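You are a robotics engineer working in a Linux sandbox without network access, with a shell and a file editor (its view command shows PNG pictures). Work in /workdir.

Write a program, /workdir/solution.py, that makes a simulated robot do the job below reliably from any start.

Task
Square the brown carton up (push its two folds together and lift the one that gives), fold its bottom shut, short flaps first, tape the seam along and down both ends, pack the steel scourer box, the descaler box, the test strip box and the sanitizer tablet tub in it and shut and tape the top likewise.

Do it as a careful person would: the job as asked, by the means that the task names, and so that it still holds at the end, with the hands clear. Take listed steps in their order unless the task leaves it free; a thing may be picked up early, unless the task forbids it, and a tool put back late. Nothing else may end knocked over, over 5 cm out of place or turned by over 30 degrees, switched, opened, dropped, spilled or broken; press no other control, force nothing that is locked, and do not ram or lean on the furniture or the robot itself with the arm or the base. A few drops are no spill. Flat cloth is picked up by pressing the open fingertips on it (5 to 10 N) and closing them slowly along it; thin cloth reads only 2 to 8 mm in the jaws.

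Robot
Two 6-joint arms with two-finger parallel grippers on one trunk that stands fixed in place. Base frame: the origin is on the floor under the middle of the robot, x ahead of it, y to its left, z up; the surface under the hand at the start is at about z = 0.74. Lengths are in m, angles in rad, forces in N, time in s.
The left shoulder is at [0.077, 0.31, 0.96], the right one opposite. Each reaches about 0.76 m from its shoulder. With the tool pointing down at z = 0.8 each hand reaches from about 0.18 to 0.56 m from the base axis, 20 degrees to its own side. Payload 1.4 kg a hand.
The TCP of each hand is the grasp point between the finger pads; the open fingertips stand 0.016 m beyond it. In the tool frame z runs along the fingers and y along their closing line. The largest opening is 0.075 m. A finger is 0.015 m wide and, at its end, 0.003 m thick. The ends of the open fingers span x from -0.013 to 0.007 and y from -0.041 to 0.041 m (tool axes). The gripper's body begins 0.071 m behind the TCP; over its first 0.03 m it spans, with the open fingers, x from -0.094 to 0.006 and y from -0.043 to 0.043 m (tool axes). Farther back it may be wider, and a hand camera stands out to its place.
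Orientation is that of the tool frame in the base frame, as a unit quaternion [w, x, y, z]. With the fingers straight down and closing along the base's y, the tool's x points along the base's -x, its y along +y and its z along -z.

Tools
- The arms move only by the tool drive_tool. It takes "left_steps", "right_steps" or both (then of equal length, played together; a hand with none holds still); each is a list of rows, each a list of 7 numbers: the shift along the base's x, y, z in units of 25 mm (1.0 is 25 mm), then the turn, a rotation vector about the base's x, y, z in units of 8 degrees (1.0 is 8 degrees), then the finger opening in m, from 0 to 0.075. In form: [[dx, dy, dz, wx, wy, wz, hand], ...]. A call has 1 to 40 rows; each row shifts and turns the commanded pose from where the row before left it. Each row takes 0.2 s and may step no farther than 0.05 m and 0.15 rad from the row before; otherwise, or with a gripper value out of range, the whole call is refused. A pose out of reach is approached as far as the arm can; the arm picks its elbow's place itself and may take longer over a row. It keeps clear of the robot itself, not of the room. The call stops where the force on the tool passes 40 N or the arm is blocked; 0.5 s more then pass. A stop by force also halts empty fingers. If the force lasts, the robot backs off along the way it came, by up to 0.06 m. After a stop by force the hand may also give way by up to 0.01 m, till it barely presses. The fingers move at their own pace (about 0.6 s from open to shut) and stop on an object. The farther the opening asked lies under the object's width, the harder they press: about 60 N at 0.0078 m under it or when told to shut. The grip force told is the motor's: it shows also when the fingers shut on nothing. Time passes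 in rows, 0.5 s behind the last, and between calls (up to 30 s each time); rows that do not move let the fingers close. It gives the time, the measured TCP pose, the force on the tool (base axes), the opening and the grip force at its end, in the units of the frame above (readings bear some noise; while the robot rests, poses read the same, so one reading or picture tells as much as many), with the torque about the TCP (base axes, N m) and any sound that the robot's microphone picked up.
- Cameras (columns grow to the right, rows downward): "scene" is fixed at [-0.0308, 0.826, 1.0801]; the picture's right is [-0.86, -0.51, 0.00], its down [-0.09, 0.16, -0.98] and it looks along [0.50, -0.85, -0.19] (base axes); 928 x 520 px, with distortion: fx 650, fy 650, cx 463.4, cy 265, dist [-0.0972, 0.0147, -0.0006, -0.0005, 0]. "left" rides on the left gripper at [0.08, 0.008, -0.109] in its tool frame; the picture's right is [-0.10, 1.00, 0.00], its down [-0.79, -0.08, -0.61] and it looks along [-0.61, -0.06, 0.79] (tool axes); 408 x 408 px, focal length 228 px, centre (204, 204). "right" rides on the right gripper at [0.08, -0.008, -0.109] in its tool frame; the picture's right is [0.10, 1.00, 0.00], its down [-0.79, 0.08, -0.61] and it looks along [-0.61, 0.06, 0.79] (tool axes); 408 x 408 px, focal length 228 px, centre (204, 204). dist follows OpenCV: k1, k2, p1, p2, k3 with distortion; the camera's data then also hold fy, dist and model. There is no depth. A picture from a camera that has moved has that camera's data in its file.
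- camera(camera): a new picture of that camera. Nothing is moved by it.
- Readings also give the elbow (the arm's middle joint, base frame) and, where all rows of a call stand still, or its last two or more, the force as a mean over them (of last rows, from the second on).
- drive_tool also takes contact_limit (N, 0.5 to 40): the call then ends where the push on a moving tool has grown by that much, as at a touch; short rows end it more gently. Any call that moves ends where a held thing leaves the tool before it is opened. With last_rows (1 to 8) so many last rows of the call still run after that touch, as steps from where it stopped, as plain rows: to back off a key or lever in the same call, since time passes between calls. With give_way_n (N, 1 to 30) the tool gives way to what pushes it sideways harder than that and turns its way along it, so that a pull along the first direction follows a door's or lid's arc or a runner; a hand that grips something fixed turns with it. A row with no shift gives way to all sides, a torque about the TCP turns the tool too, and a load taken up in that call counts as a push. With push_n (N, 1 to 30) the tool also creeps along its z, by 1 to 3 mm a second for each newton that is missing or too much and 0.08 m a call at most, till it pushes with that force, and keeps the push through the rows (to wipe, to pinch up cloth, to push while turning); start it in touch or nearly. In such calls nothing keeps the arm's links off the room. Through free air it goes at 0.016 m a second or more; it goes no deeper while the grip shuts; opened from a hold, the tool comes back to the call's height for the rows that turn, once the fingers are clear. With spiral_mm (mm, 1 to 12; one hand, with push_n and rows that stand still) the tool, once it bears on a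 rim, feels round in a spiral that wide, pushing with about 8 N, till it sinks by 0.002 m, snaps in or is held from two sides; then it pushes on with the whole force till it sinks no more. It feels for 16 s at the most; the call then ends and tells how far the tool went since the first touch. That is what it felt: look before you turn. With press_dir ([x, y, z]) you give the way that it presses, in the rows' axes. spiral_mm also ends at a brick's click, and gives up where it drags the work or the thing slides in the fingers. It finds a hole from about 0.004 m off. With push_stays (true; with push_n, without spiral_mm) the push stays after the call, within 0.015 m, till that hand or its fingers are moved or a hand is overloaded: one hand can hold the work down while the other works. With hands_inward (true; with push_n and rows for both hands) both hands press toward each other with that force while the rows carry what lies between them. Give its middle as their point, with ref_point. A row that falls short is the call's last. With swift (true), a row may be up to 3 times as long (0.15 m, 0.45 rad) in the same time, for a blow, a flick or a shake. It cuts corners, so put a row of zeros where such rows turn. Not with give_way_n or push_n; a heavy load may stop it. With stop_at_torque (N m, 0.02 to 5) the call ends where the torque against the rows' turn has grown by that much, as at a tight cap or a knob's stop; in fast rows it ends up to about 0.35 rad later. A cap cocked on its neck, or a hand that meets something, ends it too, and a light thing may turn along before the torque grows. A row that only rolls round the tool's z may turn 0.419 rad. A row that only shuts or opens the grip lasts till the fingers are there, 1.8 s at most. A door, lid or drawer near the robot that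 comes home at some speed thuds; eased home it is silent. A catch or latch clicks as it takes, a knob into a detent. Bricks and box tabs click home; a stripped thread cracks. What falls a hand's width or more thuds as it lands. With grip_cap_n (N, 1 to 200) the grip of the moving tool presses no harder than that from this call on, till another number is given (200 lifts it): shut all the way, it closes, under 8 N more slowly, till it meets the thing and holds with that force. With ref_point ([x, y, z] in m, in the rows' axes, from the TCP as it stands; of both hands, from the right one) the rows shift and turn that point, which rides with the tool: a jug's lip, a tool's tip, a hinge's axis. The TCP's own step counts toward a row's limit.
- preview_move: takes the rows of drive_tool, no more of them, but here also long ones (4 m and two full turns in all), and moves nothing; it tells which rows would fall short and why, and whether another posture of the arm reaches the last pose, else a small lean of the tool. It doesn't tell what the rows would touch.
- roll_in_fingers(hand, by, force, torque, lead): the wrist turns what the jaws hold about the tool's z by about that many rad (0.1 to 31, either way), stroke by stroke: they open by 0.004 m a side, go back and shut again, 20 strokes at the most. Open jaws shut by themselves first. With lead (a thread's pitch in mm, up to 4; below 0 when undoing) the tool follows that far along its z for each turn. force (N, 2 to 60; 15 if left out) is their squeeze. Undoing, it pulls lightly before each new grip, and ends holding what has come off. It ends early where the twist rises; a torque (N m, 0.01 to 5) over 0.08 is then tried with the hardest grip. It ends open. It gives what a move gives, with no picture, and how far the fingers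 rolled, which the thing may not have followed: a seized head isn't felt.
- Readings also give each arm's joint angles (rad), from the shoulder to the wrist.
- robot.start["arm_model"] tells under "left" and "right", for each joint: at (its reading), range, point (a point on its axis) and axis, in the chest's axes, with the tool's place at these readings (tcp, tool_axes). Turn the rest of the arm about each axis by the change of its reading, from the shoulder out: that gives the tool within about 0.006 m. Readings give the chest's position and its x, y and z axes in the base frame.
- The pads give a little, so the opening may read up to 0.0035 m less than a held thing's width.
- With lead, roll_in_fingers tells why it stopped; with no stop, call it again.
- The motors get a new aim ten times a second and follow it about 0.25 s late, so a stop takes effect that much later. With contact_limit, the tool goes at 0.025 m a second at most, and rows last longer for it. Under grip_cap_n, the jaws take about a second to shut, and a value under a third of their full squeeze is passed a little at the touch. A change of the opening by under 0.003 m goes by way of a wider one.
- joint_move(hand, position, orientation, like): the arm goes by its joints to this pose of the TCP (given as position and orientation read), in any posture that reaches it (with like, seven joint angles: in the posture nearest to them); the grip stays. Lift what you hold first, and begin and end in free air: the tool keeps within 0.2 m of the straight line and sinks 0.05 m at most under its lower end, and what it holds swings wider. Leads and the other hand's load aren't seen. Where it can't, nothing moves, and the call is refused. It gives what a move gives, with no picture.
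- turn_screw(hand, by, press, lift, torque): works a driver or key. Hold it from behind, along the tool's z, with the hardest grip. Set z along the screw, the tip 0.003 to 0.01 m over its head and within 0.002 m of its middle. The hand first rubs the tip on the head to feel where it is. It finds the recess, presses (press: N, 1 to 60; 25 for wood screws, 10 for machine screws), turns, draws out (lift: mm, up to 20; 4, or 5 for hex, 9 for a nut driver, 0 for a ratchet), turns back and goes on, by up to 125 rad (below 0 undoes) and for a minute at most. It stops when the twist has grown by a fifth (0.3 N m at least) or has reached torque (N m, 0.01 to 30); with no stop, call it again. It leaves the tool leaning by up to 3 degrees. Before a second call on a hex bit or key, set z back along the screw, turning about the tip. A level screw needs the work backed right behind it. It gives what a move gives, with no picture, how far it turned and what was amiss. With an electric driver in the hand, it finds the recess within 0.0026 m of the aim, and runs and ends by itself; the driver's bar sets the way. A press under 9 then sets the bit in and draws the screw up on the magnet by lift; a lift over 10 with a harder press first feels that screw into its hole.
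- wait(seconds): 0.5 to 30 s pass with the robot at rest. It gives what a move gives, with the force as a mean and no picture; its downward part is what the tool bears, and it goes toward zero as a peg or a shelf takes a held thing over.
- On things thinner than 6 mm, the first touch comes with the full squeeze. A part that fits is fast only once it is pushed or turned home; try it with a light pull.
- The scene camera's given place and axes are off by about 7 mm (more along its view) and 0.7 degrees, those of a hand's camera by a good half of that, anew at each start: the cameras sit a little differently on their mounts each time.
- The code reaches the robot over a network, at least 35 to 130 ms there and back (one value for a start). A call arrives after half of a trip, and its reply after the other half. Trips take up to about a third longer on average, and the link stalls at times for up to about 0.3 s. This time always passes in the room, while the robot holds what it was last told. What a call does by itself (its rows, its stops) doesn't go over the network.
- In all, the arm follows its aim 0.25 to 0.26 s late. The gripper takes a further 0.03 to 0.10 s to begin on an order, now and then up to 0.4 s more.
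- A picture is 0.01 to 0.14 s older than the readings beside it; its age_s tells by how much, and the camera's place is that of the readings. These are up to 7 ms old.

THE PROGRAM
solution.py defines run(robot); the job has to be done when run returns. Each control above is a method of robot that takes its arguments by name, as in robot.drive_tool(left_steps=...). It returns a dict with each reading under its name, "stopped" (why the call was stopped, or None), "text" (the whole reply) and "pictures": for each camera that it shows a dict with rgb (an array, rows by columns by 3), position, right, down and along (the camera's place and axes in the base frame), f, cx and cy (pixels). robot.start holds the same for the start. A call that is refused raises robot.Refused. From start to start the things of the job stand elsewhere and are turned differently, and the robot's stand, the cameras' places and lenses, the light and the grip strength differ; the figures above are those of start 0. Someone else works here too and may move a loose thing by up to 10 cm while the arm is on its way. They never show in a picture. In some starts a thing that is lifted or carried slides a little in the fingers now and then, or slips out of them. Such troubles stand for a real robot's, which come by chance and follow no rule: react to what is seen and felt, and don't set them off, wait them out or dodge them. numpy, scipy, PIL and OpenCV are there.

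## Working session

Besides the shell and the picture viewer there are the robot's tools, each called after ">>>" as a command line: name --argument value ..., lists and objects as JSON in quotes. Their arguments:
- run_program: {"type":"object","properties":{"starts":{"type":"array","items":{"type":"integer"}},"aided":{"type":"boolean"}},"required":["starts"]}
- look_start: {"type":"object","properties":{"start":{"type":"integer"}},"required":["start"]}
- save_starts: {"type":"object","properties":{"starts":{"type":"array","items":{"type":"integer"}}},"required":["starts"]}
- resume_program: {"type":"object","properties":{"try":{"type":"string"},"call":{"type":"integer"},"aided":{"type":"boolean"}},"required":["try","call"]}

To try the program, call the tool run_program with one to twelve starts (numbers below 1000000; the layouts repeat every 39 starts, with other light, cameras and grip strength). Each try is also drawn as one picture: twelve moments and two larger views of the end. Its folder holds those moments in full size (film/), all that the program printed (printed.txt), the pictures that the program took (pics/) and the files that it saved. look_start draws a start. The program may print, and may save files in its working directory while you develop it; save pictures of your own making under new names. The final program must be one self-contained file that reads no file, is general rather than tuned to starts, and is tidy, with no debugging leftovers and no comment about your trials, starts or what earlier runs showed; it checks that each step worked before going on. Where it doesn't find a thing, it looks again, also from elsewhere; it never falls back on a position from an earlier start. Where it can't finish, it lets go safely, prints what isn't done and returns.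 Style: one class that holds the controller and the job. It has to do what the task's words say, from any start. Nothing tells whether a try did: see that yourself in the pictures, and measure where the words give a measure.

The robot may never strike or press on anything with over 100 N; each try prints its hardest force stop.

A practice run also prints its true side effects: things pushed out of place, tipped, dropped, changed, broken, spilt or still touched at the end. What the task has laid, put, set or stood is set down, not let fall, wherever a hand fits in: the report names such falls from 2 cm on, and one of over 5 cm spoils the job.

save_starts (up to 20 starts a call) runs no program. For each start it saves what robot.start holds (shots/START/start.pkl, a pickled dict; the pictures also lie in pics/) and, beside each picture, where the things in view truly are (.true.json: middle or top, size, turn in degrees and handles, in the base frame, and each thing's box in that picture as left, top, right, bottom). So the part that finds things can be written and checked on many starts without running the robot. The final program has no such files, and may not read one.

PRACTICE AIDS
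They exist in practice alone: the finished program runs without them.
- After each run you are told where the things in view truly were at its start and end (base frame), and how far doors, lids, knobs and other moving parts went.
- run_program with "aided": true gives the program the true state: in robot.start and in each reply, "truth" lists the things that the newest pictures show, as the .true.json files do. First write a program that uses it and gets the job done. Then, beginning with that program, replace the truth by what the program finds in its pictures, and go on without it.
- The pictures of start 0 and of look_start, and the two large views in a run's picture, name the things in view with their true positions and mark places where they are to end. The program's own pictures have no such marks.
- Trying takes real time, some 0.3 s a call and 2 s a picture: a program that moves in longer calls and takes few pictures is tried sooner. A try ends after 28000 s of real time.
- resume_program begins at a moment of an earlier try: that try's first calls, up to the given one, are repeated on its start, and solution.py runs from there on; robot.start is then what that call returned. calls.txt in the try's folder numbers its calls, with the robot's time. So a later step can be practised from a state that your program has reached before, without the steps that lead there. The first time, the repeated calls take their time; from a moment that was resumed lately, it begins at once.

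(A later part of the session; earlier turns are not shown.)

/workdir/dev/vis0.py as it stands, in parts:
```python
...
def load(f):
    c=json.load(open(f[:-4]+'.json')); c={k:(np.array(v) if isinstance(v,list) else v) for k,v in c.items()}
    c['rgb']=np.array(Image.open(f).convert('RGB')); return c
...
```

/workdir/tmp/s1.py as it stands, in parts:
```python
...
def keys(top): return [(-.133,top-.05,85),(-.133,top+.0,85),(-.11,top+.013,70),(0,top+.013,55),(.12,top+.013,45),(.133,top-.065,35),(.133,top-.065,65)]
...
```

```bash
cd /workdir && cat src/d_fold.py src/e_tape.py
```

```text
    # ------------------------------------------------------------------ the carton

    def model(self, **changes):
        return carton_model(**{**self.carton, **changes})

    def note_carton(self, **changes):
        """Keep the carton's state, and a block round it for the arms to keep clear of."""
        self.carton.update(changes)
        axes = rz(self.carton['yaw'])
        corners = self.model().reshape(-1, 3) @ axes
        self.obstacles['carton'] = [block(axes @ (corners.max(0) + corners.min(0)) / 2, np.ptp(corners, axis=0), axes)]

    def carton_axes(self):
        """The middle of the walls, the direction along the long walls to the right, and the one away from the robot."""
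        return self.model()[::3].mean((0, 1)), heading(self.carton['yaw']), heading(self.carton['yaw'] + np.pi / 2)

    def outward(self, hand, point):
        return unit((point - arm_base(hand)) * [1, 1, 0])

    def square_up(self):
        """Push the folds together, lift the one that gives and bend it well past square, since the card springs back."""
        flat, u, v = self.carton_axes()
        first = np.array([*flat[:2], self.carton['yaw']])
        last = self.free_spot(0.14, 0.145, first, (0.03, 0.06, 0.3))
        #        angle, share of the shift, push along the rising wall
        stages = ((2, 0, 7), (2, 0, 17), (7, 0, 17), (12, 0, 16), (22, 0, 13), (35, 0, 9), (50, 0, 7), (60, 0, 7), (65, 0.5, 7), (70, 1, 7),
                  (80, 1, 6), (92, 1, 6), (103, 1, 7), (113, 1, 7), (123, 1, 7), (131, 1, 7), (120, 1, 2), (107, 1, 2), (95, 1, 2))

        model = functools.cache(self.model)

        def plan(along, *lean):
            left, right = [], []
            for angle, share, push in stages:
                x, y, yaw = first + share * (last - first)
                u, v, t = heading(yaw), heading(yaw + np.pi / 2), rad(angle)
                fold = np.array([x, y, TABLE]) - (0.205 - 0.085 * share) * u
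                wall, way = np.cos(t) * u + np.sin(t) * UP, np.cos(t) * UP - np.sin(t) * u
                force = (0.6 + 1.5 * min(angle / 60, 1)) * (1 if push > 2 else 0.25) * way - push * wall
                middle = fold + (LENGTH * u + WIDTH * wall) / 2
                there = model(x=middle[0], y=middle[1], yaw=yaw, corner=t)
                fold += along * v
                swing, tilt = blend(lean[6:], min(angle / 90, 1))
                R = rz(yaw + np.pi / 2 + rad(swing)) @ ry(-rad(tilt)) @ rx(rad(20)) @ DOWN
                right.append(dict(p=fold + (LENGTH - 0.013) * u + WIDTH * wall + 0.004 * UP, R=R, w=OPEN, at=OUTER_TIP, F=force))
                gone = len(right) > 12
                left.append(dict(p=fold + (0.07 * UP - 0.2 * u if gone else (0.012 * share - 0.002) * UP - 0.003 * u), w=0, at=TIP, avoid=there,
                                 R=pointing(u, *blend(lean[:6], share)), F=(-0.9 * (force @ u) * u - 3 * (1 - share) * UP) * (not gone)))
            return dict(left=left, right=right)

        paths = self.planned(plan, [0, 55, 20, 0, 50, 20, 0, 0, 5, 0, 5], [0.015, 10, 25, 40, 10, 25, 40, 8, 12, 8, 12], but=['carton', *ITEMS])
        left, right = paths['left'][0], paths['right'][0]
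        rest = np.zeros(3)
        outside = (right['p'] + 0.028 * u) * [1, 1, 0] + TABLE * UP
        self.travel(left=dict(left, p=left['p'] - 0.004 * u + 0.05 * UP, F=rest), right=dict(right, p=outside + 0.045 * UP, F=rest))
        self.move(0.005, left=dict(p=left['p'] - 0.004 * u - 0.004 * UP, at=TIP), right=dict(p=outside - 0.006 * UP, at=OUTER_TIP))
        lift = self.pose('right', OUTER_TIP)[0][2] - TABLE + 0.0115
        self.move(0.005, left=dict(F=-3 * UP, at=TIP), right=dict(p=outside - 0.012 * u + lift * UP, at=OUTER_TIP))
        self.settle('right', within=0.0007)
        self.move(0.004, right=dict(p=outside - 0.032 * u + lift * UP, at=OUTER_TIP))
        self.move(right=dict(F=-7 * u, at=OUTER_TIP))
        for hand, to in (('left', left), ('right', right)):
            found = (self.pose(hand, to['at'])[0] - to['p']) * [1, 1, hand == 'right']
            for point in paths[hand]:
                point['p'] = point['p'] + found
        self.follow(paths, 1, 3, step=0.005)
        self.follow(paths, 3, 16, step=0.01)
        self.reply = self.robot.wait(seconds=8)
        self.follow(paths, 16)
        self.move(0.008, right=dict(p=paths['right'][-1]['p'] + 0.015 * heading(last[2]) + 0.035 * UP, F=rest, at=OUTER_TIP))
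        self.note_carton(x=last[0], y=last[1], yaw=last[2], corner=np.pi / 2)

    def roll_over(self):
        """Squeeze the end walls, lift the carton and turn its near side up: two left fingertips turn it, a right one is its bearing."""
        middle, u, v = self.carton_axes()
        roll = self.carton['roll']
        first = np.array([*middle[:2], self.carton['yaw']])
        last = self.free_spot(0.16, 0.16, WORK_SPOT, (0.05, 0.06, 0.25))
        low, high = middle[2], TABLE + 0.185
        down = self.model(roll=roll - np.pi / 2)[::3].mean((0, 1))[2]
        #        height, share of the way, turn, gap, squeeze
        stages = ((low + 0.06, 0, 0, 0.04, 0), (low, 0, 0, 0.02, 0), (low, 0, 0, 0, 0), (low, 0, 0, 0, 8), (low + 0.03, 0, 0, 0, 8),
                  (high - 0.015, 0.1, 15, 0, 8), (high, 0.5, 45, 0, 8), (high - 0.005, 1, 75, 0, 8), (down + 0.02, 1, 90, 0, 8),
                  (down, 1, 90, 0, 8), (down, 1, 90, 0, 0), (down, 1, 90, 0.025, 0), (down + 0.04, 1, 75, 0.05, 0))
        model = functools.cache(self.model)

        def plan(cone, start, *bearing):
            left, right = [], []
            for height, share, turned, gap, squeeze in stages:
                x, y, yaw = first + share * (last - first)
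                u, v, p = heading(yaw), heading(yaw + np.pi / 2), np.array([x, y, height])
                lean = np.sin(rad(start - turned)) * v - np.cos(rad(start - turned)) * UP
                there = model(x=x, y=y, yaw=yaw, roll=roll - rad(turned))
                there = there + (height - there[::3].mean((0, 1))[2]) * UP * (squeeze > 0)
                left.append(dict(p=p - (END + gap) * u, R=frame(np.cos(rad(cone)) * u + np.sin(rad(cone)) * lean, lean), w=0.06, at=TIP,
                                 F=squeeze * u, avoid=there))
                right.append(dict(p=p + (END + gap) * u, R=pointing(-u, *blend(bearing, turned / 90)), w=0, at=TIP, F=-squeeze * u, avoid=there))
            return dict(left=left, right=right)

        paths = self.planned(plan, [35, 50] + [35, -45, 0] * 2, [8, 25] + [15, 15, 30] * 2, but=['carton'])
        self.travel(**{h: path[0] for h, path in paths.items()})
        self.follow(paths, 1, 2)
        self.follow(paths, 2, 4, step=0.008)
        self.follow(paths, 4, 9, step=0.02)
        self.follow(paths, 9, 12, step=0.008)
        self.follow(paths, 12)
        self.note_carton(x=last[0], y=last[1], yaw=last[2], roll=roll - np.pi / 2)

    def upper_end(self):
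        return 'top' if np.cos(self.carton['roll']) > 0 else 'bottom'

    def fold_short_flaps(self, furthest):
        """One hand each bends the short flaps in, well past level, so that they stay about level."""
        middle, u, v = self.carton_axes()
        end = self.upper_end()
        #        angle, gap, push
        stages = ((0, 0.03, 0), (0, 0, 0), (20, 0, 2.5), (45, 0, 5), (75, 0, 4.5), (105, 0, 4.5), (furthest - 20, 0, 4), (furthest, 0, 4),
                  (120, 0, 2), (90, 0, 0), (75, 0.03, 0), (70, 0.1, 0))
        models = [self.model(**{end: pairs(0, angle + 3)}) for angle, _, _ in stages]

        def plan(*lean):
            paths = {}
            for hand, ends in zip(SIDE, np.reshape(lean, (2, 6))):
                inward, paths[hand] = SIDE[hand] * u, []
                for (angle, gap, push), there in zip(stages, models):
                    flap, face = np.cos(rad(angle)) * UP + np.sin(rad(angle)) * inward, np.sin(rad(angle)) * UP - np.cos(rad(angle)) * inward
                    p = middle + (HEIGHT / 2 - 0.004) * UP - (END - BOARD / 2) * inward + 0.052 * flap + (BOARD / 2 + gap) * face
                    paths[hand].append(dict(p=p, R=pointing(inward, *blend(ends, angle / furthest)), w=0, at=TIP, F=-push * face, avoid=there))
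            return paths

        paths = self.planned(plan, [35, 0, 0, 75, 0, 0] * 2, [25, 40, 60, 20, 40, 60] * 2, but=['carton'])
        self.travel(**{h: path[0] for h, path in paths.items()})
        self.follow(paths, 1, 8)
        self.reply = self.robot.wait(seconds=5)
        self.follow(paths, 8)
        self.note_carton(**{end: pairs(0, 90)})

    def fold_long_flaps(self):
        """The left hand bends the far flap in, the right hand the near one, just opposite each other."""
        middle, u, v = self.carton_axes()
        end = self.upper_end()
        #        angle, gap, push
        stages = ((0, 0.025, 0), (0, 0, 0), (10, 0, 5), *((angle, 0, 5.5) for angle in (20, 30, 40, 50, 62, 75, 89)), (70, 0, 2), (53, 0, 0), (50, 0.035, 0))
        models = [self.model(**{end: pairs(angle + 3, 90)}) for angle, _, _ in stages]

        def plan(along, *lean):
            paths = {}
            for hand, ends in zip(SIDE, np.reshape(lean, (2, 6))):
                inward, paths[hand] = -SIDE[hand] * v, []
                for (angle, gap, push), there in zip(stages, models):
                    flap, face = np.cos(rad(angle)) * UP + np.sin(rad(angle)) * inward, np.sin(rad(angle)) * UP - np.cos(rad(angle)) * inward
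                    p = middle + HEIGHT / 2 * UP + along * u - (FLANK - BOARD / 2) * inward + 0.06 * flap + (BOARD / 2 + gap) * face
                    paths[hand].append(dict(p=p, R=pointing(SIDE[hand] * u, *blend(ends, angle / 90)), w=0, at=TIP, way=-face, avoid=there,
                                            F=-push * (face + 0.2 * min(1, (90 - angle) / 25) * flap)))
            return paths

        paths = self.planned(plan, [-0.02, 45, -50, 0, 50, -20, 0, 45, -60, 0, 50, -30, 0], [0.02] + [25, 40, 60, 20, 40, 60] * 2, but=['carton'])
        self.travel(**{h: path[0] for h, path in paths.items()})
        self.follow(paths, 1, 2)
        self.settle(*SIDE, within=0.003, tries=2)
        if not self.push(paths, 2, 10):
            self.follow(paths, 1, 2)
            self.follow(paths, 0, 1)
            raise Failed('the long flaps catch on the short ones')
        self.reply = self.robot.wait(seconds=5)
        self.follow(paths, 10)
        self.note_carton(**{end: pairs(50, 90)})

    def turn_round(self):
        """Turn the shut carton by half a turn on the table: two fingertips push it round at opposite corners."""
        left_to_turn = np.pi
        while left_to_turn > rad(6):
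            middle, _, _ = self.carton_axes()
            yaw, height = self.carton['yaw'], self.obstacles['carton'][0][:, 2].max() - 0.022
            #           place of the fingertip on the carton, direction of its push
            contacts = [(rz(k * np.pi) @ place, rz(k * np.pi) @ way) for k in (0, 1)
                        for place, way in (([0.085, -FLANK, 0], [0, 1, 0]), ([END, 0.052, 0], [-1, 0, 0]))]
            facing = [(yaw + np.arctan2(-way[1], -way[0])) % (2 * np.pi) for _, way in contacts]
            place, way = contacts[np.argmin(facing)]
            stroke = min(left_to_turn, rad(127) - min(facing))
            shares = (0, 0, 0, 0.17, 0.33, 0.5, 0.67, 0.83, 1, 1, 1)
            offsets = ((0.02, 0.05), (0.02, 0), *[(0, 0)] * 7, (0.015, 0), (0.02, 0.05))
            models = [self.model(yaw=yaw + share * stroke) for share in shares]

            def plan(*lean):
                paths = {}
                for hand, ends in zip(SIDE, np.reshape(lean, (2, 6))):
                    paths[hand] = []
                    for share, (gap, lift), there in zip(shares, offsets, models):
                        axes = SIDE[hand] * rz(yaw + share * stroke)
                        p = np.r_[middle[:2], height + lift] + axes @ (place - gap * way)
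                        paths[hand].append(dict(p=p, R=pointing(self.outward(hand, p), *blend(ends, share)), w=0, at=TIP,
                                                F=0.7 * (gap == 0) * axes @ way, avoid=there))
                return paths

            paths = self.planned(plan, [60, 0, 0] * 4, [20, 40, 50] * 4, but=['carton'])
            self.travel(**{h: path[0] for h, path in paths.items()})
            self.follow(paths, 1)
            self.note_carton(yaw=yaw + stroke)
            self.find_carton()
            left_to_turn -= self.carton['yaw'] - yaw
        self.note_carton(yaw=self.carton['yaw'] - np.pi)

    # ------------------------------------------------------------------ the tape gun

    def park(self, *hands):
        self.travel(**{hand: dict(q=rad([25 * SIDE[hand], 0, 78, 72, 0, 0])) for hand in hands})

    def note_gun(self, pose):
        self.gun = pose
        self.obstacles['gun'] = gun_slabs(*pose)

    def over_gun(self, grasp, p, yaw, back):
        point, R = grasp
        return dict(p=p + rz(yaw) @ (point - back * R[:, 2]), R=rz(yaw) @ R)

    def take_gun(self, grasp):
        self.find_gun()
        self.travel(right=dict(self.over_gun(grasp, *self.gun, 0.07), w=0.06))
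        self.move(0.015, right=self.over_gun(grasp, *self.gun, 0))
        self.settle('right', within=0.0015, tries=3)
        self.move(rows=3, right=dict(w=0))
        if abs(self.reply['right_width'] - HANDLE_WIDTH) > 0.004:
            raise Failed("the tape gun's handle is not in the fingers")
        point, R = self.grasp = grasp
        self.payload['right'] = GUN_WEIGHT, R.T @ (GUN_MIDDLE - point)
        self.held['right'] = np.c_[(GUN_BALLS[:, :3] - point) @ R, GUN_BALLS[:, 3]]
        del self.obstacles['gun']
        self.move(0.01, right=dict(p=self.aimed('right')[0] + 0.05 * UP))

    def put_gun(self, p, yaw):
        down = self.over_gun(self.grasp, p, yaw, 0)
        self.travel(right=dict(down, p=down['p'] + 0.05 * UP))
        self.move(0.008, right=dict(down, p=down['p'] - 0.002 * UP))
        self.payload['right'], self.held['right'] = (0.0, np.zeros(3)), np.zeros((0, 4))
        self.move(rows=3, right={})
        self.move(rows=3, right=dict(w=0.06))
        self.note_gun(p, yaw)
        self.move(0.02, right=self.over_gun(self.grasp, p, yaw, 0.08))

    def seam(self):
        """The middle of the shut flaps' upper face, and the direction along the seam to the left."""
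        middle, u, _ = self.carton_axes()
        return middle + (HEIGHT + BOARD) / 2 * UP, -u

    def rolling(self, along, height, push=(0, 0), steep=82):
        """The waypoint that has the gun's roller there, measured from the seam's middle, pushing along the seam and down."""
        top, way = self.seam()
        point, R = self.grasp
        c, s = np.cos(rad(steep)), np.sin(rad(steep))
        gun = np.c_[-c * way - s * UP, c * UP - s * way, np.cross(UP, way)]
        return dict(p=top + along * way + height * UP, R=gun @ R, at=R.T @ (ROLLER - point), F=push[0] * way - push[1] * UP)

    def hold_flaps(self):
        """Two left fingertips press the long flaps shut near their left end."""
        top, way = self.seam()
        end = self.upper_end()
        #        height, push, flap angle, opening
        stages = ((0.075, 0, 53, 0.066), (0.043, 0, 56, 0.066), (0.026, 6, 69, 0.05), (0.012, 8, 81, 0.042), (-0.001, 9, 91, 0.04))
        models = [self.model(**{end: pairs(angle, 90)}) for _, _, angle, _ in stages]

        def plan(dip, swing):
            return dict(left=[dict(p=top + 0.09 * way + height * UP, R=pointing(-way, dip, swing), w=opening, at=TIP, F=-push * UP, way=-UP, avoid=there)
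                              for (height, push, _, opening), there in zip(stages, models)])

        paths = self.planned(plan, [45, 0], [4, 5], but=['carton'])
        self.travel(left=paths['left'][0])
        self.follow(paths, 1, 2)
        if not self.push(paths, 2, within=0.004):
            raise Failed('the long flaps do not go down')
        self.note_carton(**{end: pairs(90, 90)})

    def back_carton(self):
        """One left fingertip on the top and one on the left wall keep the carton from sliding and from rearing."""
        top, way = self.seam()
        there = self.model()
        wall_tip = TIP + [0, OPEN / 2, 0]

        def plan(swing, tilt):
            R = turn(rad(tilt) * way) @ pointing(-way, 73, swing, -90)
            corner = top + END * way - OPEN * abs(R[2, 1]) * UP
            return dict(left=[dict(p=corner + gap * way + lift * UP, R=R, w=OPEN, at=wall_tip, avoid=there)
                              for gap, lift in ((0.015, 0.055), (0.015, 0.004), (0, 0))])

        paths = self.planned(plan, [0, 0], [5, 15], but=['carton'])
        self.travel(left=paths['left'][0])
        self.follow(paths, 1, step=0.008)
        self.move(left=dict(F=-5 * UP, at=TIP - [0, OPEN / 2, 0]))

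    def lift_left(self):
        self.move(left=dict(F=np.zeros(3)))
        self.move(0.02, left=dict(p=self.aimed('left')[0] + 0.02 * self.seam()[1] + 0.05 * UP))

    def tape_seam(self):
        """Roll tape from the right end of the seam to beyond its middle, and tear it off."""
        r = ROLLER_RADIUS
        self.travel(right=self.rolling(-0.115, 0.05))
        self.move(0.008, right=[self.rolling(-0.115, r), self.rolling(-0.115, r, (0, 7.5))])
        for along in (-0.08, -0.035, 0.015):
            self.move(0.006, right=self.rolling(along, r, (0.5, 7.5)))
        self.move(0.01, right=[self.rolling(0.015, r), self.rolling(0.01, 0.04)])
        self.move(0.02, right=self.rolling(-0.08, 0.07))

    def tape_end(self):
        """Roll tape up the right wall, round its edge and on to the seam, and tear it off."""
        r, way = ROLLER_RADIUS, self.seam()[1]
        self.travel(right=self.rolling(-END - r - 0.03, -0.065))
        self.move(0.008, right=self.rolling(-END - r, -0.065))
        #        along the seam, height, push along the seam and down
        stages = ((-END - r, -0.065, 7, 0), (-END - r, -0.035, 7, 0), (-END - r, -0.001, 7, 0), (-END - r + 0.004, 0.011, 3, 0),
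                  (-END + 0.004, r, 0.5, 1), (-END + 0.008, r, 0.5, 7.5), (-END + 0.05, r, 0.5, 7.5), (-END + 0.05, r, 0, 0))
        for along, height, *push in stages:
            self.move(0.006, right=self.rolling(along, height, push), left=dict(F=-0.9 * push[0] * way - 5 * UP, at=TIP))
        self.move(0.015, right=[self.rolling(-END + 0.04, 0.05), self.rolling(-END - 0.04, 0.07)])
```

```bash
cd /workdir && cat src/f_pack.py src/z_dev.py; cat b.sh dry.py; cat tmp/common.py | head -80
```

```text
    # ------------------------------------------------------------------ packing

    def note_item(self, name, p, yaw, size):
        self.items[name] = p, yaw, size
        self.obstacles[name] = [block(p + size[2] / 2 * UP, size, rz(yaw))]

    def gripping(self, name, p, yaw, tilt, shift, lean, lift, play):
        """The waypoint with the fingers about an item that stands there. The hand tilts toward its camera, along the item."""
        length, width, height = self.items[name][2]
        lift += max(height - 0.01, 0.02) + width / 2 * abs(rad(lean))
        return dict(p=p + shift * (length - width + 0.01) * heading(yaw) + lift * UP, w=min(OPEN, width + play),
                    R=rz(yaw) @ rx(rad(lean)) @ ry(-rad(tilt)) @ DOWN, spare=0.002, apart=True)

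    def plan_carry(self, name, hand, setting_down, usual, spread, but):
        """The best way for this hand to take the item and go on as `setting_down` says, and its worst shortfall."""
        p, yaw, size = self.items[name]
        out = self.outward(hand, p)
        ways, leeway = ([np.arctan2(out[1], out[0])], 50) if size[0] == size[1] else ([yaw, yaw + np.pi], 6)
        best = None, np.inf
        for way in (way for way in ways if heading(way) @ out > -0.6):
            def plan(tilt, shift, swing, lean, *rest):
                take = [dict(self.gripping(name, p, way + rad(swing), tilt, shift, lean, lift, 0.024), avoid=self.obstacles['carton']) for lift in (0.06, 0)]
                return {hand: take + setting_down(tilt, shift, *rest)}

            x, worst = self.choose(plan, [22, 0, 0, 0, *usual], [spread[0], 0.25, leeway, 4, *spread[1:]], but=[name, *but], tries=2)
            if worst < best[1]:
                best = plan(*x)[hand], worst
        return best

    def plan_stowing(self, name):
        """The right hand's way with the item from the table to its quarter of the carton."""
        middle, u, v = self.carton_axes()
        along, across = BERTHS[name]
        berth, yaw = np.r_[middle[:2], TABLE + 2 * BOARD] + along * u + across * v, self.carton['yaw'] + np.pi * (along < 0)
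        rim = HEIGHT + FLAP + BOARD
        walls = np.array([block(np.r_[middle[:2], TABLE + rim / 2] + (half + 0.03) * way, (0.06, 0.3, rim), np.c_[way, np.cross(UP, way), UP])
                          for half, out in ((LENGTH / 2, u), (WIDTH / 2, v)) for way in (out, -out)])

        def setting_down(tilt, shift, lean_above, lean):
            return [dict(self.gripping(name, berth, yaw, tilt, shift, angle, lift, 0.008), avoid=walls)
                    for angle, lift in ((lean_above, rim + 0.015), ((lean + lean_above) / 2, rim - 0.06), (lean, 0.05), (lean, 0))]

        return self.plan_carry(name, 'right', setting_down, [0, 0], [8, 9, 9], ['carton'])

    def plan_relay(self, name):
        """The left hand's way with the item to a free place from where the right hand can stow it."""
        p, yaw, size = self.items[name]
        spots = np.array([(x, y, TABLE + 0.03) for x in np.arange(max(self.edge, 0.25) + 0.04, 0.46, 0.02) for y in np.arange(-0.08, 0.13, 0.02)])
        room = gaps(spots, self.slabs(name, 'table')) - 0.05
        far = np.max([np.linalg.norm((spots - arm_base(hand))[:, :2], axis=1) for hand in SIDE], 0)
        order = [k for k in np.argsort(np.maximum(far, 0.43) - 3 * np.minimum(room, 0.035)) if room[k] > 0.01]
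        best, least = None, 0.9
        for k, way in itertools.product(order[:6:2], rad([-35, -70, 10])):
            spot = np.r_[spots[k, :2], TABLE]

            def setting_down(tilt, shift, lean, swing):
                return [self.gripping(name, spot, way + rad(swing), tilt, shift, lean, lift, 0.022) for lift in (0.06, 0.04, 0.02, 0)]

            path, worst = self.plan_carry(name, 'left', setting_down, [0, 0], [20, 3, 6], [])
            self.note_item(name, spot, way, size)
            worst = max(worst, self.plan_stowing(name)[1] if worst < least else 1)
            self.note_item(name, p, yaw, size)
            if worst < least:
                best, least = (path, spot, way), worst
            if least < 0.5:
                break
        return best

    def carry_item(self, name, hand, path):
        width = self.items[name][2][1]
        over, at, above, *lower, down = path
        self.travel(**{hand: over})
        self.move(0.012, **{hand: at})
        self.settle(hand, within=0.002, tries=2)
        self.move(rows=4, **{hand: dict(w=width - 0.006)})
        print('   grip', self.reply[hand + '_width'], self.reply[hand + '_gripper_force'], self.reply[hand + '_wrist_force'])
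        if self.reply[hand + '_width'] < width - 0.005:
            raise Failed(f'the {name} is not in the fingers')
        corners = self.obstacles.pop(name)[0]
        overhang = max(0, PLATFORM[..., 0].max() + 0.02 - corners[:, 0].min())
        corners = (corners - at['p']) @ at['R']
        self.held[hand] = np.c_[corners + 0.3 * (corners.mean(0) - corners), np.full(8, 0.012)]
        self.move(0.015, **{hand: [dict(p=at['p'] + [overhang, 0, lift]) for lift in (0.003, 0.06)]})
        print('   lifted', self.reply[hand + '_width'], self.reply[hand + '_wrist_force'], self.pose(hand)[0] - self.aimed(hand)[0])
        self.travel(**{hand: dict(above, w=self.opening[hand])})
        self.move(0.02, **{hand: [dict(to, w=self.opening[hand]) for to in lower]})
        self.move(0.008, **{hand: dict(p=down['p'])})
        self.st('   down', hand)
        self.move(rows=3, **{hand: dict(w=down['w'])})
        self.held[hand] = np.zeros((0, 4))
        self.move(0.02, **{hand: [*lower[::-1], above]})

    def draw_nearer(self, name):
        """Hook a left fingertip behind the nearer end of an item that is out of grasp, and draw it round."""
        p, yaw, (length, width, height) = self.items[name]
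        out = self.outward('left', p)
        along, across = (way * np.copysign(1, way @ out) for way in (heading(yaw), heading(yaw + np.pi / 2)))
        edge = p - 0.7 * (length - width) * along + width / 2 * across + (height - 0.014) * UP

        def plan(*lean):
            return dict(left=[dict(p=edge + pull * out + lift * UP, R=pointing(out, *lean), w=0, at=TIP)
                              for pull, lift in ((0.03, 0.045), (0.03, 0), (-0.05, 0), (-0.035, 0.06))])

        paths = self.planned(plan, [50, 0, 0], [8, 15, 45], but=[name])
        self.travel(left=paths['left'][0])
        self.follow(paths, 1, step=0.008)

    def pack_next(self, names):
        """Stow the first of these items that the right hand can take, or else bring one into its reach."""
        for name in names:
            path, worst = self.plan_stowing(name)
            if worst < 0.9:
                self.carry_item(name, 'right', path)
                return name
            relay = self.plan_relay(name)
            if relay:
                self.park('right')
                self.carry_item(name, 'left', relay[0])
                self.note_item(name, *relay[1:], self.items[name][2])
                break
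        else:
            self.park('right')
            self.draw_nearer(names[0])
        self.park('left')
        return None

import pickle, os, sys, traceback, time
np.set_printoptions(precision=4, suppress=True, linewidth=200)
class Spy:
    def __init__(s, r, n): s.r = r; s.n = n; s.start = r.start; s.Refused = r.Refused; s.last = []
    def __getattr__(s, k):
        def f(**kw):
            o = getattr(s.r, k)(**kw); s.n += 1
            if k == 'camera': s.last.append(o)
            else:
                s.last = []
                extra = [l for l in o['text'].split('\n') if not l.startswith(('left_', 'right_', 't:', 'chest', 'stops so far', 'stopped in', 'left joints', 'right joints'))]
                if extra or o['stopped']: print('  >>', s.n, o['stopped'] or '', *extra)
            return o
        return f
class Dev(CartonJob):
    dry = False
    def ck(s, name):
        d = {k: v for k, v in s.__dict__.items() if k not in ('robot',)}
        pickle.dump((s.robot.n, d), open(f'ck_{name}.pkl', 'wb')); print('CK', name, s.robot.n)
    def snap(s, *cams, keys=()):
        for c in cams: s.robot.camera(camera=c)
        print('  pic', s.robot.n, end=' ')
        T = s.things()
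        print(*[f"{n}" + (str(t.get('centre')) if 'now' not in t else '') + ''.join(f' {t[k]}' for k in ('now', 'yaw', 'tilt') if k in t) + ';' for n, t in sorted(T.items()) if any(k in n + '$' for k in keys)])
        return T
    def look(s, hand):
        if s.dry: return dict(hand=hand)
        v = CartonJob.look(s, hand); T = {t['name'].replace('brown carton', 'bc'): t for t in s.robot.last[-1].get('truth', [])}
        pickle.dump(dict(v, truth=T, carton=dict(s.carton), errors=s.errors, aim=dict(s.aim), tag=sys._getframe(2).f_code.co_name), open('view_%03d.pkl' % s.robot.n, 'wb')); return v
    def things(s): return {t['name'].replace('brown carton', 'bc'): t for o in s.robot.last for t in o.get('truth', [])}
    def st(s, tag, *hands, at=(0, 0, 0)):
        for h in hands:
            p, R = s.pose(h, at); p1, R1 = s.aimed(h, at)
            print(tag, h[0], s.robot.n, np.round(p, 3), 'e', np.round((p - p1) * 1e3).astype(int), np.round(np.degrees(turn_vector(R @ R1.T)), 1), 'F', s.reply[h + '_wrist_force'], 'w', s.reply[h + '_width'])
    def choose(s, plan, usual, *a, **k):
        t = time.time(); x, worst = CartonJob.choose(s, plan, usual, *a, **k); name = plan.__qualname__.split('.')[1]
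        if name not in ('travel', 'plan_carry') or worst > .8 and name == 'travel' or worst < .9 and name == 'plan_carry': print('  plan', name, *(['%.3g' % v for v in x] if name != 'travel' else []), '| %.2f %.1fs' % (worst, time.time() - t), s.why(plan(*x), k.get('but', a[1] if len(a) > 1 else ())) if worst > .6 else '')
        return x, worst
    def why(s, paths, but):
        s.shortfalls(paths, s.slabs(*but))
        out = [(l.max(), f'{k if isinstance(k, str) else k[0][0] + " " + k[1]} {[int(i) for i in np.unravel_index(l.argmax(), l.shape)]}') for k, l in s.lacks.items() if l.size]
        return '; '.join('%s %.1f' % (n, v) for v, n in sorted(out)[::-1][:3])
class Aided(Dev):
    def find_carton(s):
        if s.dry: return
        T = s.snap('scene'); c = s.carton
        for a, b in (('bc left wall', 'bc right wall'), ('bc', 'bc back wall')):
            if a in T and b in T: p = (np.array(T[a]['centre']) + T[b]['centre']) / 2
        yaw = rad(T['bc']['yaw']); yaw += np.pi * np.round((c['yaw'] - yaw) / np.pi)
        print('  carton', p, round(np.degrees(yaw)), 'expected', np.round([c['x'], c['y']], 3), round(np.degrees(c['yaw'])), {n[3:].replace(' flap', ''): t['now'] for n, t in T.items() if t.get('now', 0) > 3})
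        s.note_carton(x=p[0], y=p[1], yaw=yaw)
    def find_gun(s):
        if s.dry: return
        T = s.snap('scene', 'right')
        if 'red tape gun' in T: t = T['red tape gun']; print('  gun', t['centre'], t['yaw'], 'expected', s.gun); s.note_gun(np.array(t['centre']), rad(t['yaw']))
    def find_items(s, names):
        if s.dry: return
        T = s.snap('scene')
        for n in names:
            if n in T: t = T[n]; print('  ', n, t['centre'], t['yaw'], t.get('tilt')); s.note_item(n, np.r_[t['centre'][:2], TABLE], rad(t['yaw']), ITEMS[n])
    def free_spot(s, a, b, usual, spread): return np.array(usual, float)
def Rx(d): return rx(rad(d))
def Ry(d): return ry(rad(d))
def Rz(d): return rz(rad(d))
def run(robot):
    n = 0; d = None
    if RESUME: n, d = pickle.load(open('/workdir/runs/%s/ck_%s.pkl' % RESUME, 'rb'))
    j = JOB(Spy(robot, n))
    if d: j.__dict__.update(d); j.reply = robot.start if 'left_position' in robot.start else j.reply
    try: script(j)
    except Exception: print(traceback.format_exc()[-400:])
JOB = Aided
#!/bin/bash
# ./b.sh <<E (RESUME=..., def script(j)) E  -> solution.py, then dry run
cat > tmp/script.py; cat src/[a-y]_*.py src/z_dev.py tmp/common.py tmp/script.py > solution.py; python3 dry.py $1
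import os; os.environ["OPENBLAS_NUM_THREADS"]="1"
# kinematic dry run of solution.py: hands go exactly where they are aimed
import pickle,sys,os,io,contextlib,numpy as np
G={}; exec(compile(open('/workdir/solution.py').read(),'solution.py','exec'),G); os.chdir('/workdir/tmp')
class Any(dict):
    def __missing__(s,k): return {'now':90.,'centre':[.39,-.25,.8],'yaw':-90,'tilt':0}
def gripped():
    f=sys._getframe()
    while f:
        if f.f_code.co_name=='take_gun': return .022
        if 'width' in f.f_locals and f.f_code.co_name=='carry_item': return f.f_locals['width']
        f=f.f_back
    return 0.
class Fake:
    Refused=RuntimeError; n=0; rows=0; low={'left':(9,0),'right':(9,0)}
    def __init__(s): s.start=pickle.load(open('/workdir/shots/%s/start.pkl'%(sys.argv[1] if len(sys.argv)>1 else 8),'rb'))
    def state(s):
        o=dict(s.start,stopped=None,text='t:')
        for h,sd in G['SIDE'].items():
            a=J.aim[h]; g=-sd; o[h+'_joint angles']=[g*a[0],a[1],0,a[2],a[3],np.pi/2-g*a[4],g*a[5]]; o[h+'_width']=max(J.opening[h],gripped())
            m=min((a-G['LOW']).min(),(G['HIGH']-a).min(),a[2]-.35)
            if m<s.low[h][0]: s.low[h]=(round(m,2),J.robot.n,np.degrees(a).round())
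        return o
    def drive_tool(s,**k): s.n+=1; s.rows+=max(len(v) for n,v in k.items() if 'steps' in n); return s.state()
    def wait(s,**k): return s.state()
    def camera(s,camera): return s.start
r=Fake(); n=0; d=None
if G['RESUME']: n,d=pickle.load(open('/workdir/runs/%s/ck_%s.pkl'%G['RESUME'],'rb'))
J=G['JOB'](G['Spy'](r,n)); J.things=lambda: Any(); J.dry=True; J.ck=lambda n: 0
if d: J.__dict__.update(d)
try:
    J.st=lambda *a,**k: 0; J.snap=lambda *a,**k: Any(); G["script"](J)
    print('dry ok',r.n,'calls',round(r.rows*.2+r.n*.6),'s',r.low)
except Exception as e:
    import traceback; print('DRY FAIL',repr(e),[(f.lineno,f.name) for f in traceback.extract_tb(e.__traceback__)][1:4]); L=open('/workdir/solution.py').read().split('\n'); print(L[[f for f in traceback.extract_tb(e.__traceback__) if f.name=='script'][0].lineno-1][:160])
def cal(j,s=8): j.errors=pickle.load(open('/workdir/tmp/err.pkl','rb'))[s]
def A(*x): return np.array(x,float)
def aimcam(j,h,target,eye,spins=range(-180,180,10)):
    """tool pose with camera at eye looking at target (target 17 deg off the tool axis)"""
    best=None; d=unit(np.array(target)-eye)
    for s in spins:
        R=frame(d,A(0.01,0.02,-1))@Rz(s)@Ry(15); a,m=j.solve(h,eye,R,A(.08,0,-.109))
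        tip=j.place(h,a,TIP)[0]
        sc=min(m,.3)-.1*abs(a[5])-10*max(0,.81-tip[2])
        if m>.02 and (best is None or sc>best[0]): best=sc,a
    return best[1]
def tr(j,cam='scene',flaps='bottom'):
    j.robot.camera(camera=cam); T=j.things(); g=T.get('red tape gun',{})
    print('   T',*[f"{k[3]}{T[k]['centre']}" for k in ('bc right wall','bc left wall') if k in T],T['bc']['yaw'],T['bc']['tilt'],'gun',g.get('centre'),g.get('handles'),g.get('yaw'),g.get('tilt'))
def items(j,s=8):
    T=pickle.load(open('/workdir/tmp/lay.pkl','rb'))[s]; j.items={}
    for n in ITEMS: j.note_item(n,A(*T[n]['centre'][:2],TABLE),rad(T[n]['yaw']),ITEMS[n])
def platform(j): j.obstacles['platform']=[block([-0.04, 0, 0.7], [0.404, 0.88, 0.32])]
```

```bash
cd /workdir && cat tmp/hd.py; echo ------; cat tmp/ds.py; echo ------; cat tmp/per1.py; echo -----; cat tmp/vm.py; cat tmp/packstat.py; cat runs/056_start0/solution.py | tail -30
```

```text
import os; os.environ["OPENBLAS_NUM_THREADS"]="1"
import sys,glob
RESUME=None
exec(''.join(open(f).read() for f in sorted(glob.glob('/workdir/src/[a-y]_*.py')))+open('/workdir/src/z_dev.py').read()+open('/workdir/tmp/common.py').read())
class R0: start=pickle.load(open('/workdir/shots/8/start.pkl','rb'))
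L=pickle.load(open('/workdir/tmp/lay.pkl','rb'))
def parked(j):
    for h in SIDE: j.aim[h]=rad([25*SIDE[h],0,78,72,0,0])
------
exec(open('/workdir/tmp/hd.py').read())
sys.path.insert(0,'/workdir/tmp'); from vm import sheet
def views(run): return [pickle.load(open(f,'rb')) for f in sorted(glob.glob(f'/workdir/runs/{run}/view_*.pkl'))]
def job(s,cls=CartonJob):
    class R: start=pickle.load(open(f'/workdir/shots/{s}/start.pkl','rb'))
    return cls(R)
S56=[0,5,10,13,14,22,25,29,32,37]
def truth(V):
    T={}
    for v in V: T.update(v['truth'])
    return T
ERR=pickle.load(open('/workdir/tmp/err2.pkl','rb'))
def calibrated(s,run='056',cls=CartonJob):
    j=job(s,cls); j.errors=ERR[s]; V=[j.placed({'other arm':(np.zeros((1,0,3)),[],[]),**v}) for v in views(f'{run}_start{s}')]; return j,V,truth(V)
def ortho(v,z,x0,x1,y0,y1,res,im=None):
    X,Y=np.meshgrid(np.arange(x1,x0,-res),np.arange(y1,y0,-res),indexing='ij'); uv=project(v,np.dstack([X,Y,0*X+z])).astype(np.float32)
    return cv2.remap((v['rgb']*(1-v['hidden'][...,None]) if im is None else im),uv[...,0],uv[...,1],cv2.INTER_LINEAR)
def draw(v,pieces,sc=3,im=None,col=(0,255,0)):
    im=cv2.resize(v['rgb'],None,fx=sc,fy=sc,interpolation=cv2.INTER_CUBIC) if im is None else im
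    for p in outline(v,pieces,step=2)[2]: cv2.circle(im,tuple(((p+.5)*sc-.5).round().astype(int).tolist()),1,col,-1)
    return im
def crop(v,im,p,r=90,sc=3):
    x,y=np.clip(project(v,p),r,408-r).astype(int); return np.ascontiguousarray(im[(y-r)*sc:(y+r)*sc,(x-r)*sc:(x+r)*sc][::-1,::-1])
def fit(V,c,shape,g,lee,re=(8,4,3,2)): return fit_outline(V,c,lambda x:(shape(*x),[v['eye'] for v in V]),g,lee,re)
def untwist(s,V):
    """move the views into the true frame (takes out the common shift)"""
    t=A(*L[s]['m'][:2],rad(L[s]['yaw'])); f=fit(V[:5]+V[6:11],'card',flat_carton,t,[.01,.01,.03])[0]; R=rz(t[2]-f[2])
    for v in V: p,a=v['eye']; v['eye']=R@(p-A(*f[:2],0))+A(*t[:2],0),R@a
------
exec(open('/workdir/tmp/ds.py').read())
np.set_printoptions(precision=3)
for s in S56:
    j,V,T=calibrated(s); untwist(s,V); t=time.time(); f=A(*L[s]['m'][:2],rad(L[s]['yaw']))
    j.note_carton(x=f[0],y=f[1],yaw=f[2],roll=-np.pi/2,corner=rad(2),bottom=np.zeros(4),top=np.zeros(4))
    j.make_out_table(V[:5]+V[6:11]); lf=j.obstacles['leaflet'][0]; foot=lf[lf[:,2]<.75].mean(0); tl=T.get('carton leaflet')
    print(s,'edge %.3f (%.3f)'%(j.edge,j.edge-T['blue tea towel']['centre'][0]),'leaf',foot[:2],(A(*tl['centre'])-.0875*heading(rad(tl['yaw']+90)))[:2] if tl else '','%.1fs'%(time.time()-t),end=' '); t=time.time()
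    g=T['red tape gun']; g=A(*g['centre'][:2],rad(g['yaw']))
    for W in (V[:5],V[5:6]): ok=j.make_out_gun(W,A(*f[:2],0)+.29*heading(f[2]),0); print('gun',((j.gun-g)*[1e3,1e3,57]).round() if ok else None,end=' ')
    print('%.1fs'%(time.time()-t)); t=time.time()
    for W in (V[6:11],V[11:12],V[12:]):
        for n in ITEMS:
            ok=j.make_out_item(W,n)
            if ok: p,yaw,sz=j.items[n]; print('  ',n[:4],((p-T[n]['centre'])[:2]*1e3).round(),round((np.degrees(yaw)-T[n]['yaw']+90)%180-90) if sz[0]>sz[1] else '','' if sz==ITEMS[n] else 'SIDE',end='')
            else: print('  ',n[:4],'none',end='')
        print(' %.1fs'%(time.time()-t)); t=time.time()
-----
import pickle,sys,glob,numpy as np,cv2
from PIL import Image
# vm.py out scale cols files...
def sheet(ims,out,cols,sc=1):
    ims=[cv2.resize(i,None,fx=sc,fy=sc,interpolation=cv2.INTER_AREA if sc<1 else cv2.INTER_CUBIC) for i in ims]; ims+=[ims[0]*0]*(-len(ims)%cols)
    Image.fromarray(np.vstack([np.hstack(ims[k:k+cols]) for k in range(0,len(ims),cols)])).save(out)
if __name__=='__main__': sheet([np.ascontiguousarray(pickle.load(open(f,'rb'))['rgb'][::-1,::-1]) for f in sys.argv[4:]],sys.argv[1],int(sys.argv[3]),float(sys.argv[2]))
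import os; os.environ["OPENBLAS_NUM_THREADS"]="1"
import sys,glob
RESUME=None
for f in sorted(glob.glob('src/[a-y]_*.py'))[:1]: pass
exec(''.join(open(f).read() for f in sorted(glob.glob('src/[a-y]_*.py')))+open('src/z_dev.py').read()+open('tmp/common.py').read())
class R: start=pickle.load(open('shots/8/start.pkl','rb'))
L=pickle.load(open('tmp/lay.pkl','rb'))
for s in range(int(sys.argv[1]),39,2):
    if s==12: continue
    j=CartonJob(R); items(j,s); T=L[s]
    for h in SIDE: j.aim[h]=rad([25*SIDE[h],0,78,72,0,0])
    y=-.2
    while True:
        j.note_carton(x=.38,y=y,yaw=rad(-78),roll=0,corner=np.pi/2,bottom=pairs(90,90),top=pairs(0,0))
        if min(gaps(np.c_[j.obstacles[n][0],np.zeros(8)],np.array(j.obstacles['carton'])).min() for n in ITEMS)>.05: break
        y-=.01
    t=time.time(); out=[]
    j.edge=min(min(j.obstacles[n][0][:,0].min() for n in ITEMS),carton_model(*T['m'][:2],rad(T['yaw']),-np.pi/2,rad(2),pairs(0,0),pairs(0,0))[...,0].min())
    j.carry_item=lambda n,h,p:(out.append(h[0]+n[:2]),j.obstacles.pop(n)); j.park=lambda *a:0; j.travel=lambda **k:0; j.follow=lambda *a,**k:out.append('NUDGE')
    todo=list(ITEMS)
    for k in range(9):
        try: n=j.pack_next(todo)
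        except Failed as e: out.append('FAIL'); break
        if out[-1]=='NUDGE':
            p,yaw,sz=j.items[todo[0]]; o=j.outward('left',p); rel=(yaw-np.arctan2(o[1],o[0])+np.pi/2)%np.pi-np.pi/2; j.note_item(todo[0],p-.02*o,yaw-np.sign(rel)*rad(35),sz)
        if n: todo.remove(n)
        if not todo: break
    print(s,'y=%.2f'%y,*out,'%.0fs'%(time.time()-t),flush=True)
def cal(j,s=8): j.errors=pickle.load(open('/workdir/tmp/err.pkl','rb'))[s]
def A(*x): return np.array(x,float)
def aimcam(j,h,target,eye,spins=range(-180,180,10)):
    """tool pose with camera at eye looking at target (target 17 deg off the tool axis)"""
    best=None; d=unit(np.array(target)-eye)
    for s in spins:
        R=frame(d,A(0.01,0.02,-1))@Rz(s)@Ry(15); a,m=j.solve(h,eye,R,A(.08,0,-.109))
        tip=j.place(h,a,TIP)[0]
        sc=min(m,.3)-.1*abs(a[5])-10*max(0,.81-tip[2])
        if m>.02 and (best is None or sc>best[0]): best=sc,a
    return best[1]
def tr(j,cam='scene',flaps='bottom'):
    j.robot.camera(camera=cam); T=j.things(); g=T.get('red tape gun',{})
    print('   T',*[f"{k[3]}{T[k]['centre']}" for k in ('bc right wall','bc left wall') if k in T],T['bc']['yaw'],T['bc']['tilt'],'gun',g.get('centre'),g.get('handles'),g.get('yaw'),g.get('tilt'))
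def items(j,s=8):
    T=pickle.load(open('/workdir/tmp/lay.pkl','rb'))[s]; j.items={}
    for n in ITEMS: j.note_item(n,A(*T[n]['centre'][:2],TABLE),rad(T[n]['yaw']),ITEMS[n])
def platform(j): j.obstacles['platform']=[block([-0.04, 0, 0.7], [0.404, 0.88, 0.32])]
RESUME=None
def script(j):
    L=pickle.load(open('/workdir/tmp/lay.pkl','rb')); T=[L[s] for s in range(39) if np.allclose(pickle.load(open(f'/workdir/shots/{s}/start.pkl','rb'))['left_position'],j.reply['left_position'],atol=.0012)][0]
    c=A(*T['m'][:2],TABLE); u=heading(rad(T['yaw']))
    j.obstacles['unseen']=[block([.5,0,TABLE],[1,2,.12])]
    j.park('left','right')
    for h in ('right','left'):
        for k,a in enumerate(SURVEY[h]): j.look_at(h,c if k else A(.41,-.2,TABLE),*a)
        if h=='right': j.look_at(h,c+.29*u,.3,70,0,0)
        else: j.look_at(h,A(.47,c[1]+.29,TABLE),.45,65,-20,-60)
        j.park(h)
    j.look_at('left',c+.06*UP,.45,40,-30,0); j.look_at('right',c+.06*UP,.45,40,45,0)
```

```bash
cd /workdir && python3 - <<'E'
import pickle,numpy as np
L=pickle.load(open('tmp/lay.pkl','rb'))
print(type(L), list(L[8].keys()))
for s in range(39):
    T=L[s]
    def f(n):
        if n not in T: return '      -       '
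        t=T[n]; return '%5.2f %5.2f %4d'%(t['centre'][0],t['centre'][1],t.get('yaw',0))
    ks=[k for k in T if k not in ('steel scourer box','descaler box','test strip box','sanitizer tablet tub')]
    print(s,'|'.join(f(n) for n in ('steel scourer box','descaler box','test strip box','sanitizer tablet tub','red tape gun')), '|', [ (k[:12],np.round(T[k]['centre'][:2],2).tolist(),T[k].get('yaw')) for k in ks if 'flap' not in k and 'wall' not in k and 'gun' not in k and 'fold' not in k][:4])
E
```

```text
<class 'dict'> ['brown carton', 'steel scourer box', 'brown carton inside', 'descaler box', 'test strip box', 'sanitizer tablet tub', 'brown carton front bottom flap', 'brown carton left bottom flap', 'brown carton back bottom flap', 'brown carton left wall', 'brown carton back wall', 'brown carton front top flap', 'brown carton left top flap', 'brown carton back top flap', 'blue tea towel', 'red tape gun', 'm', 'yaw']Traceback (most recent call last):
  File "<stdin>", line 10, in <module>
KeyError: 'centre'
```

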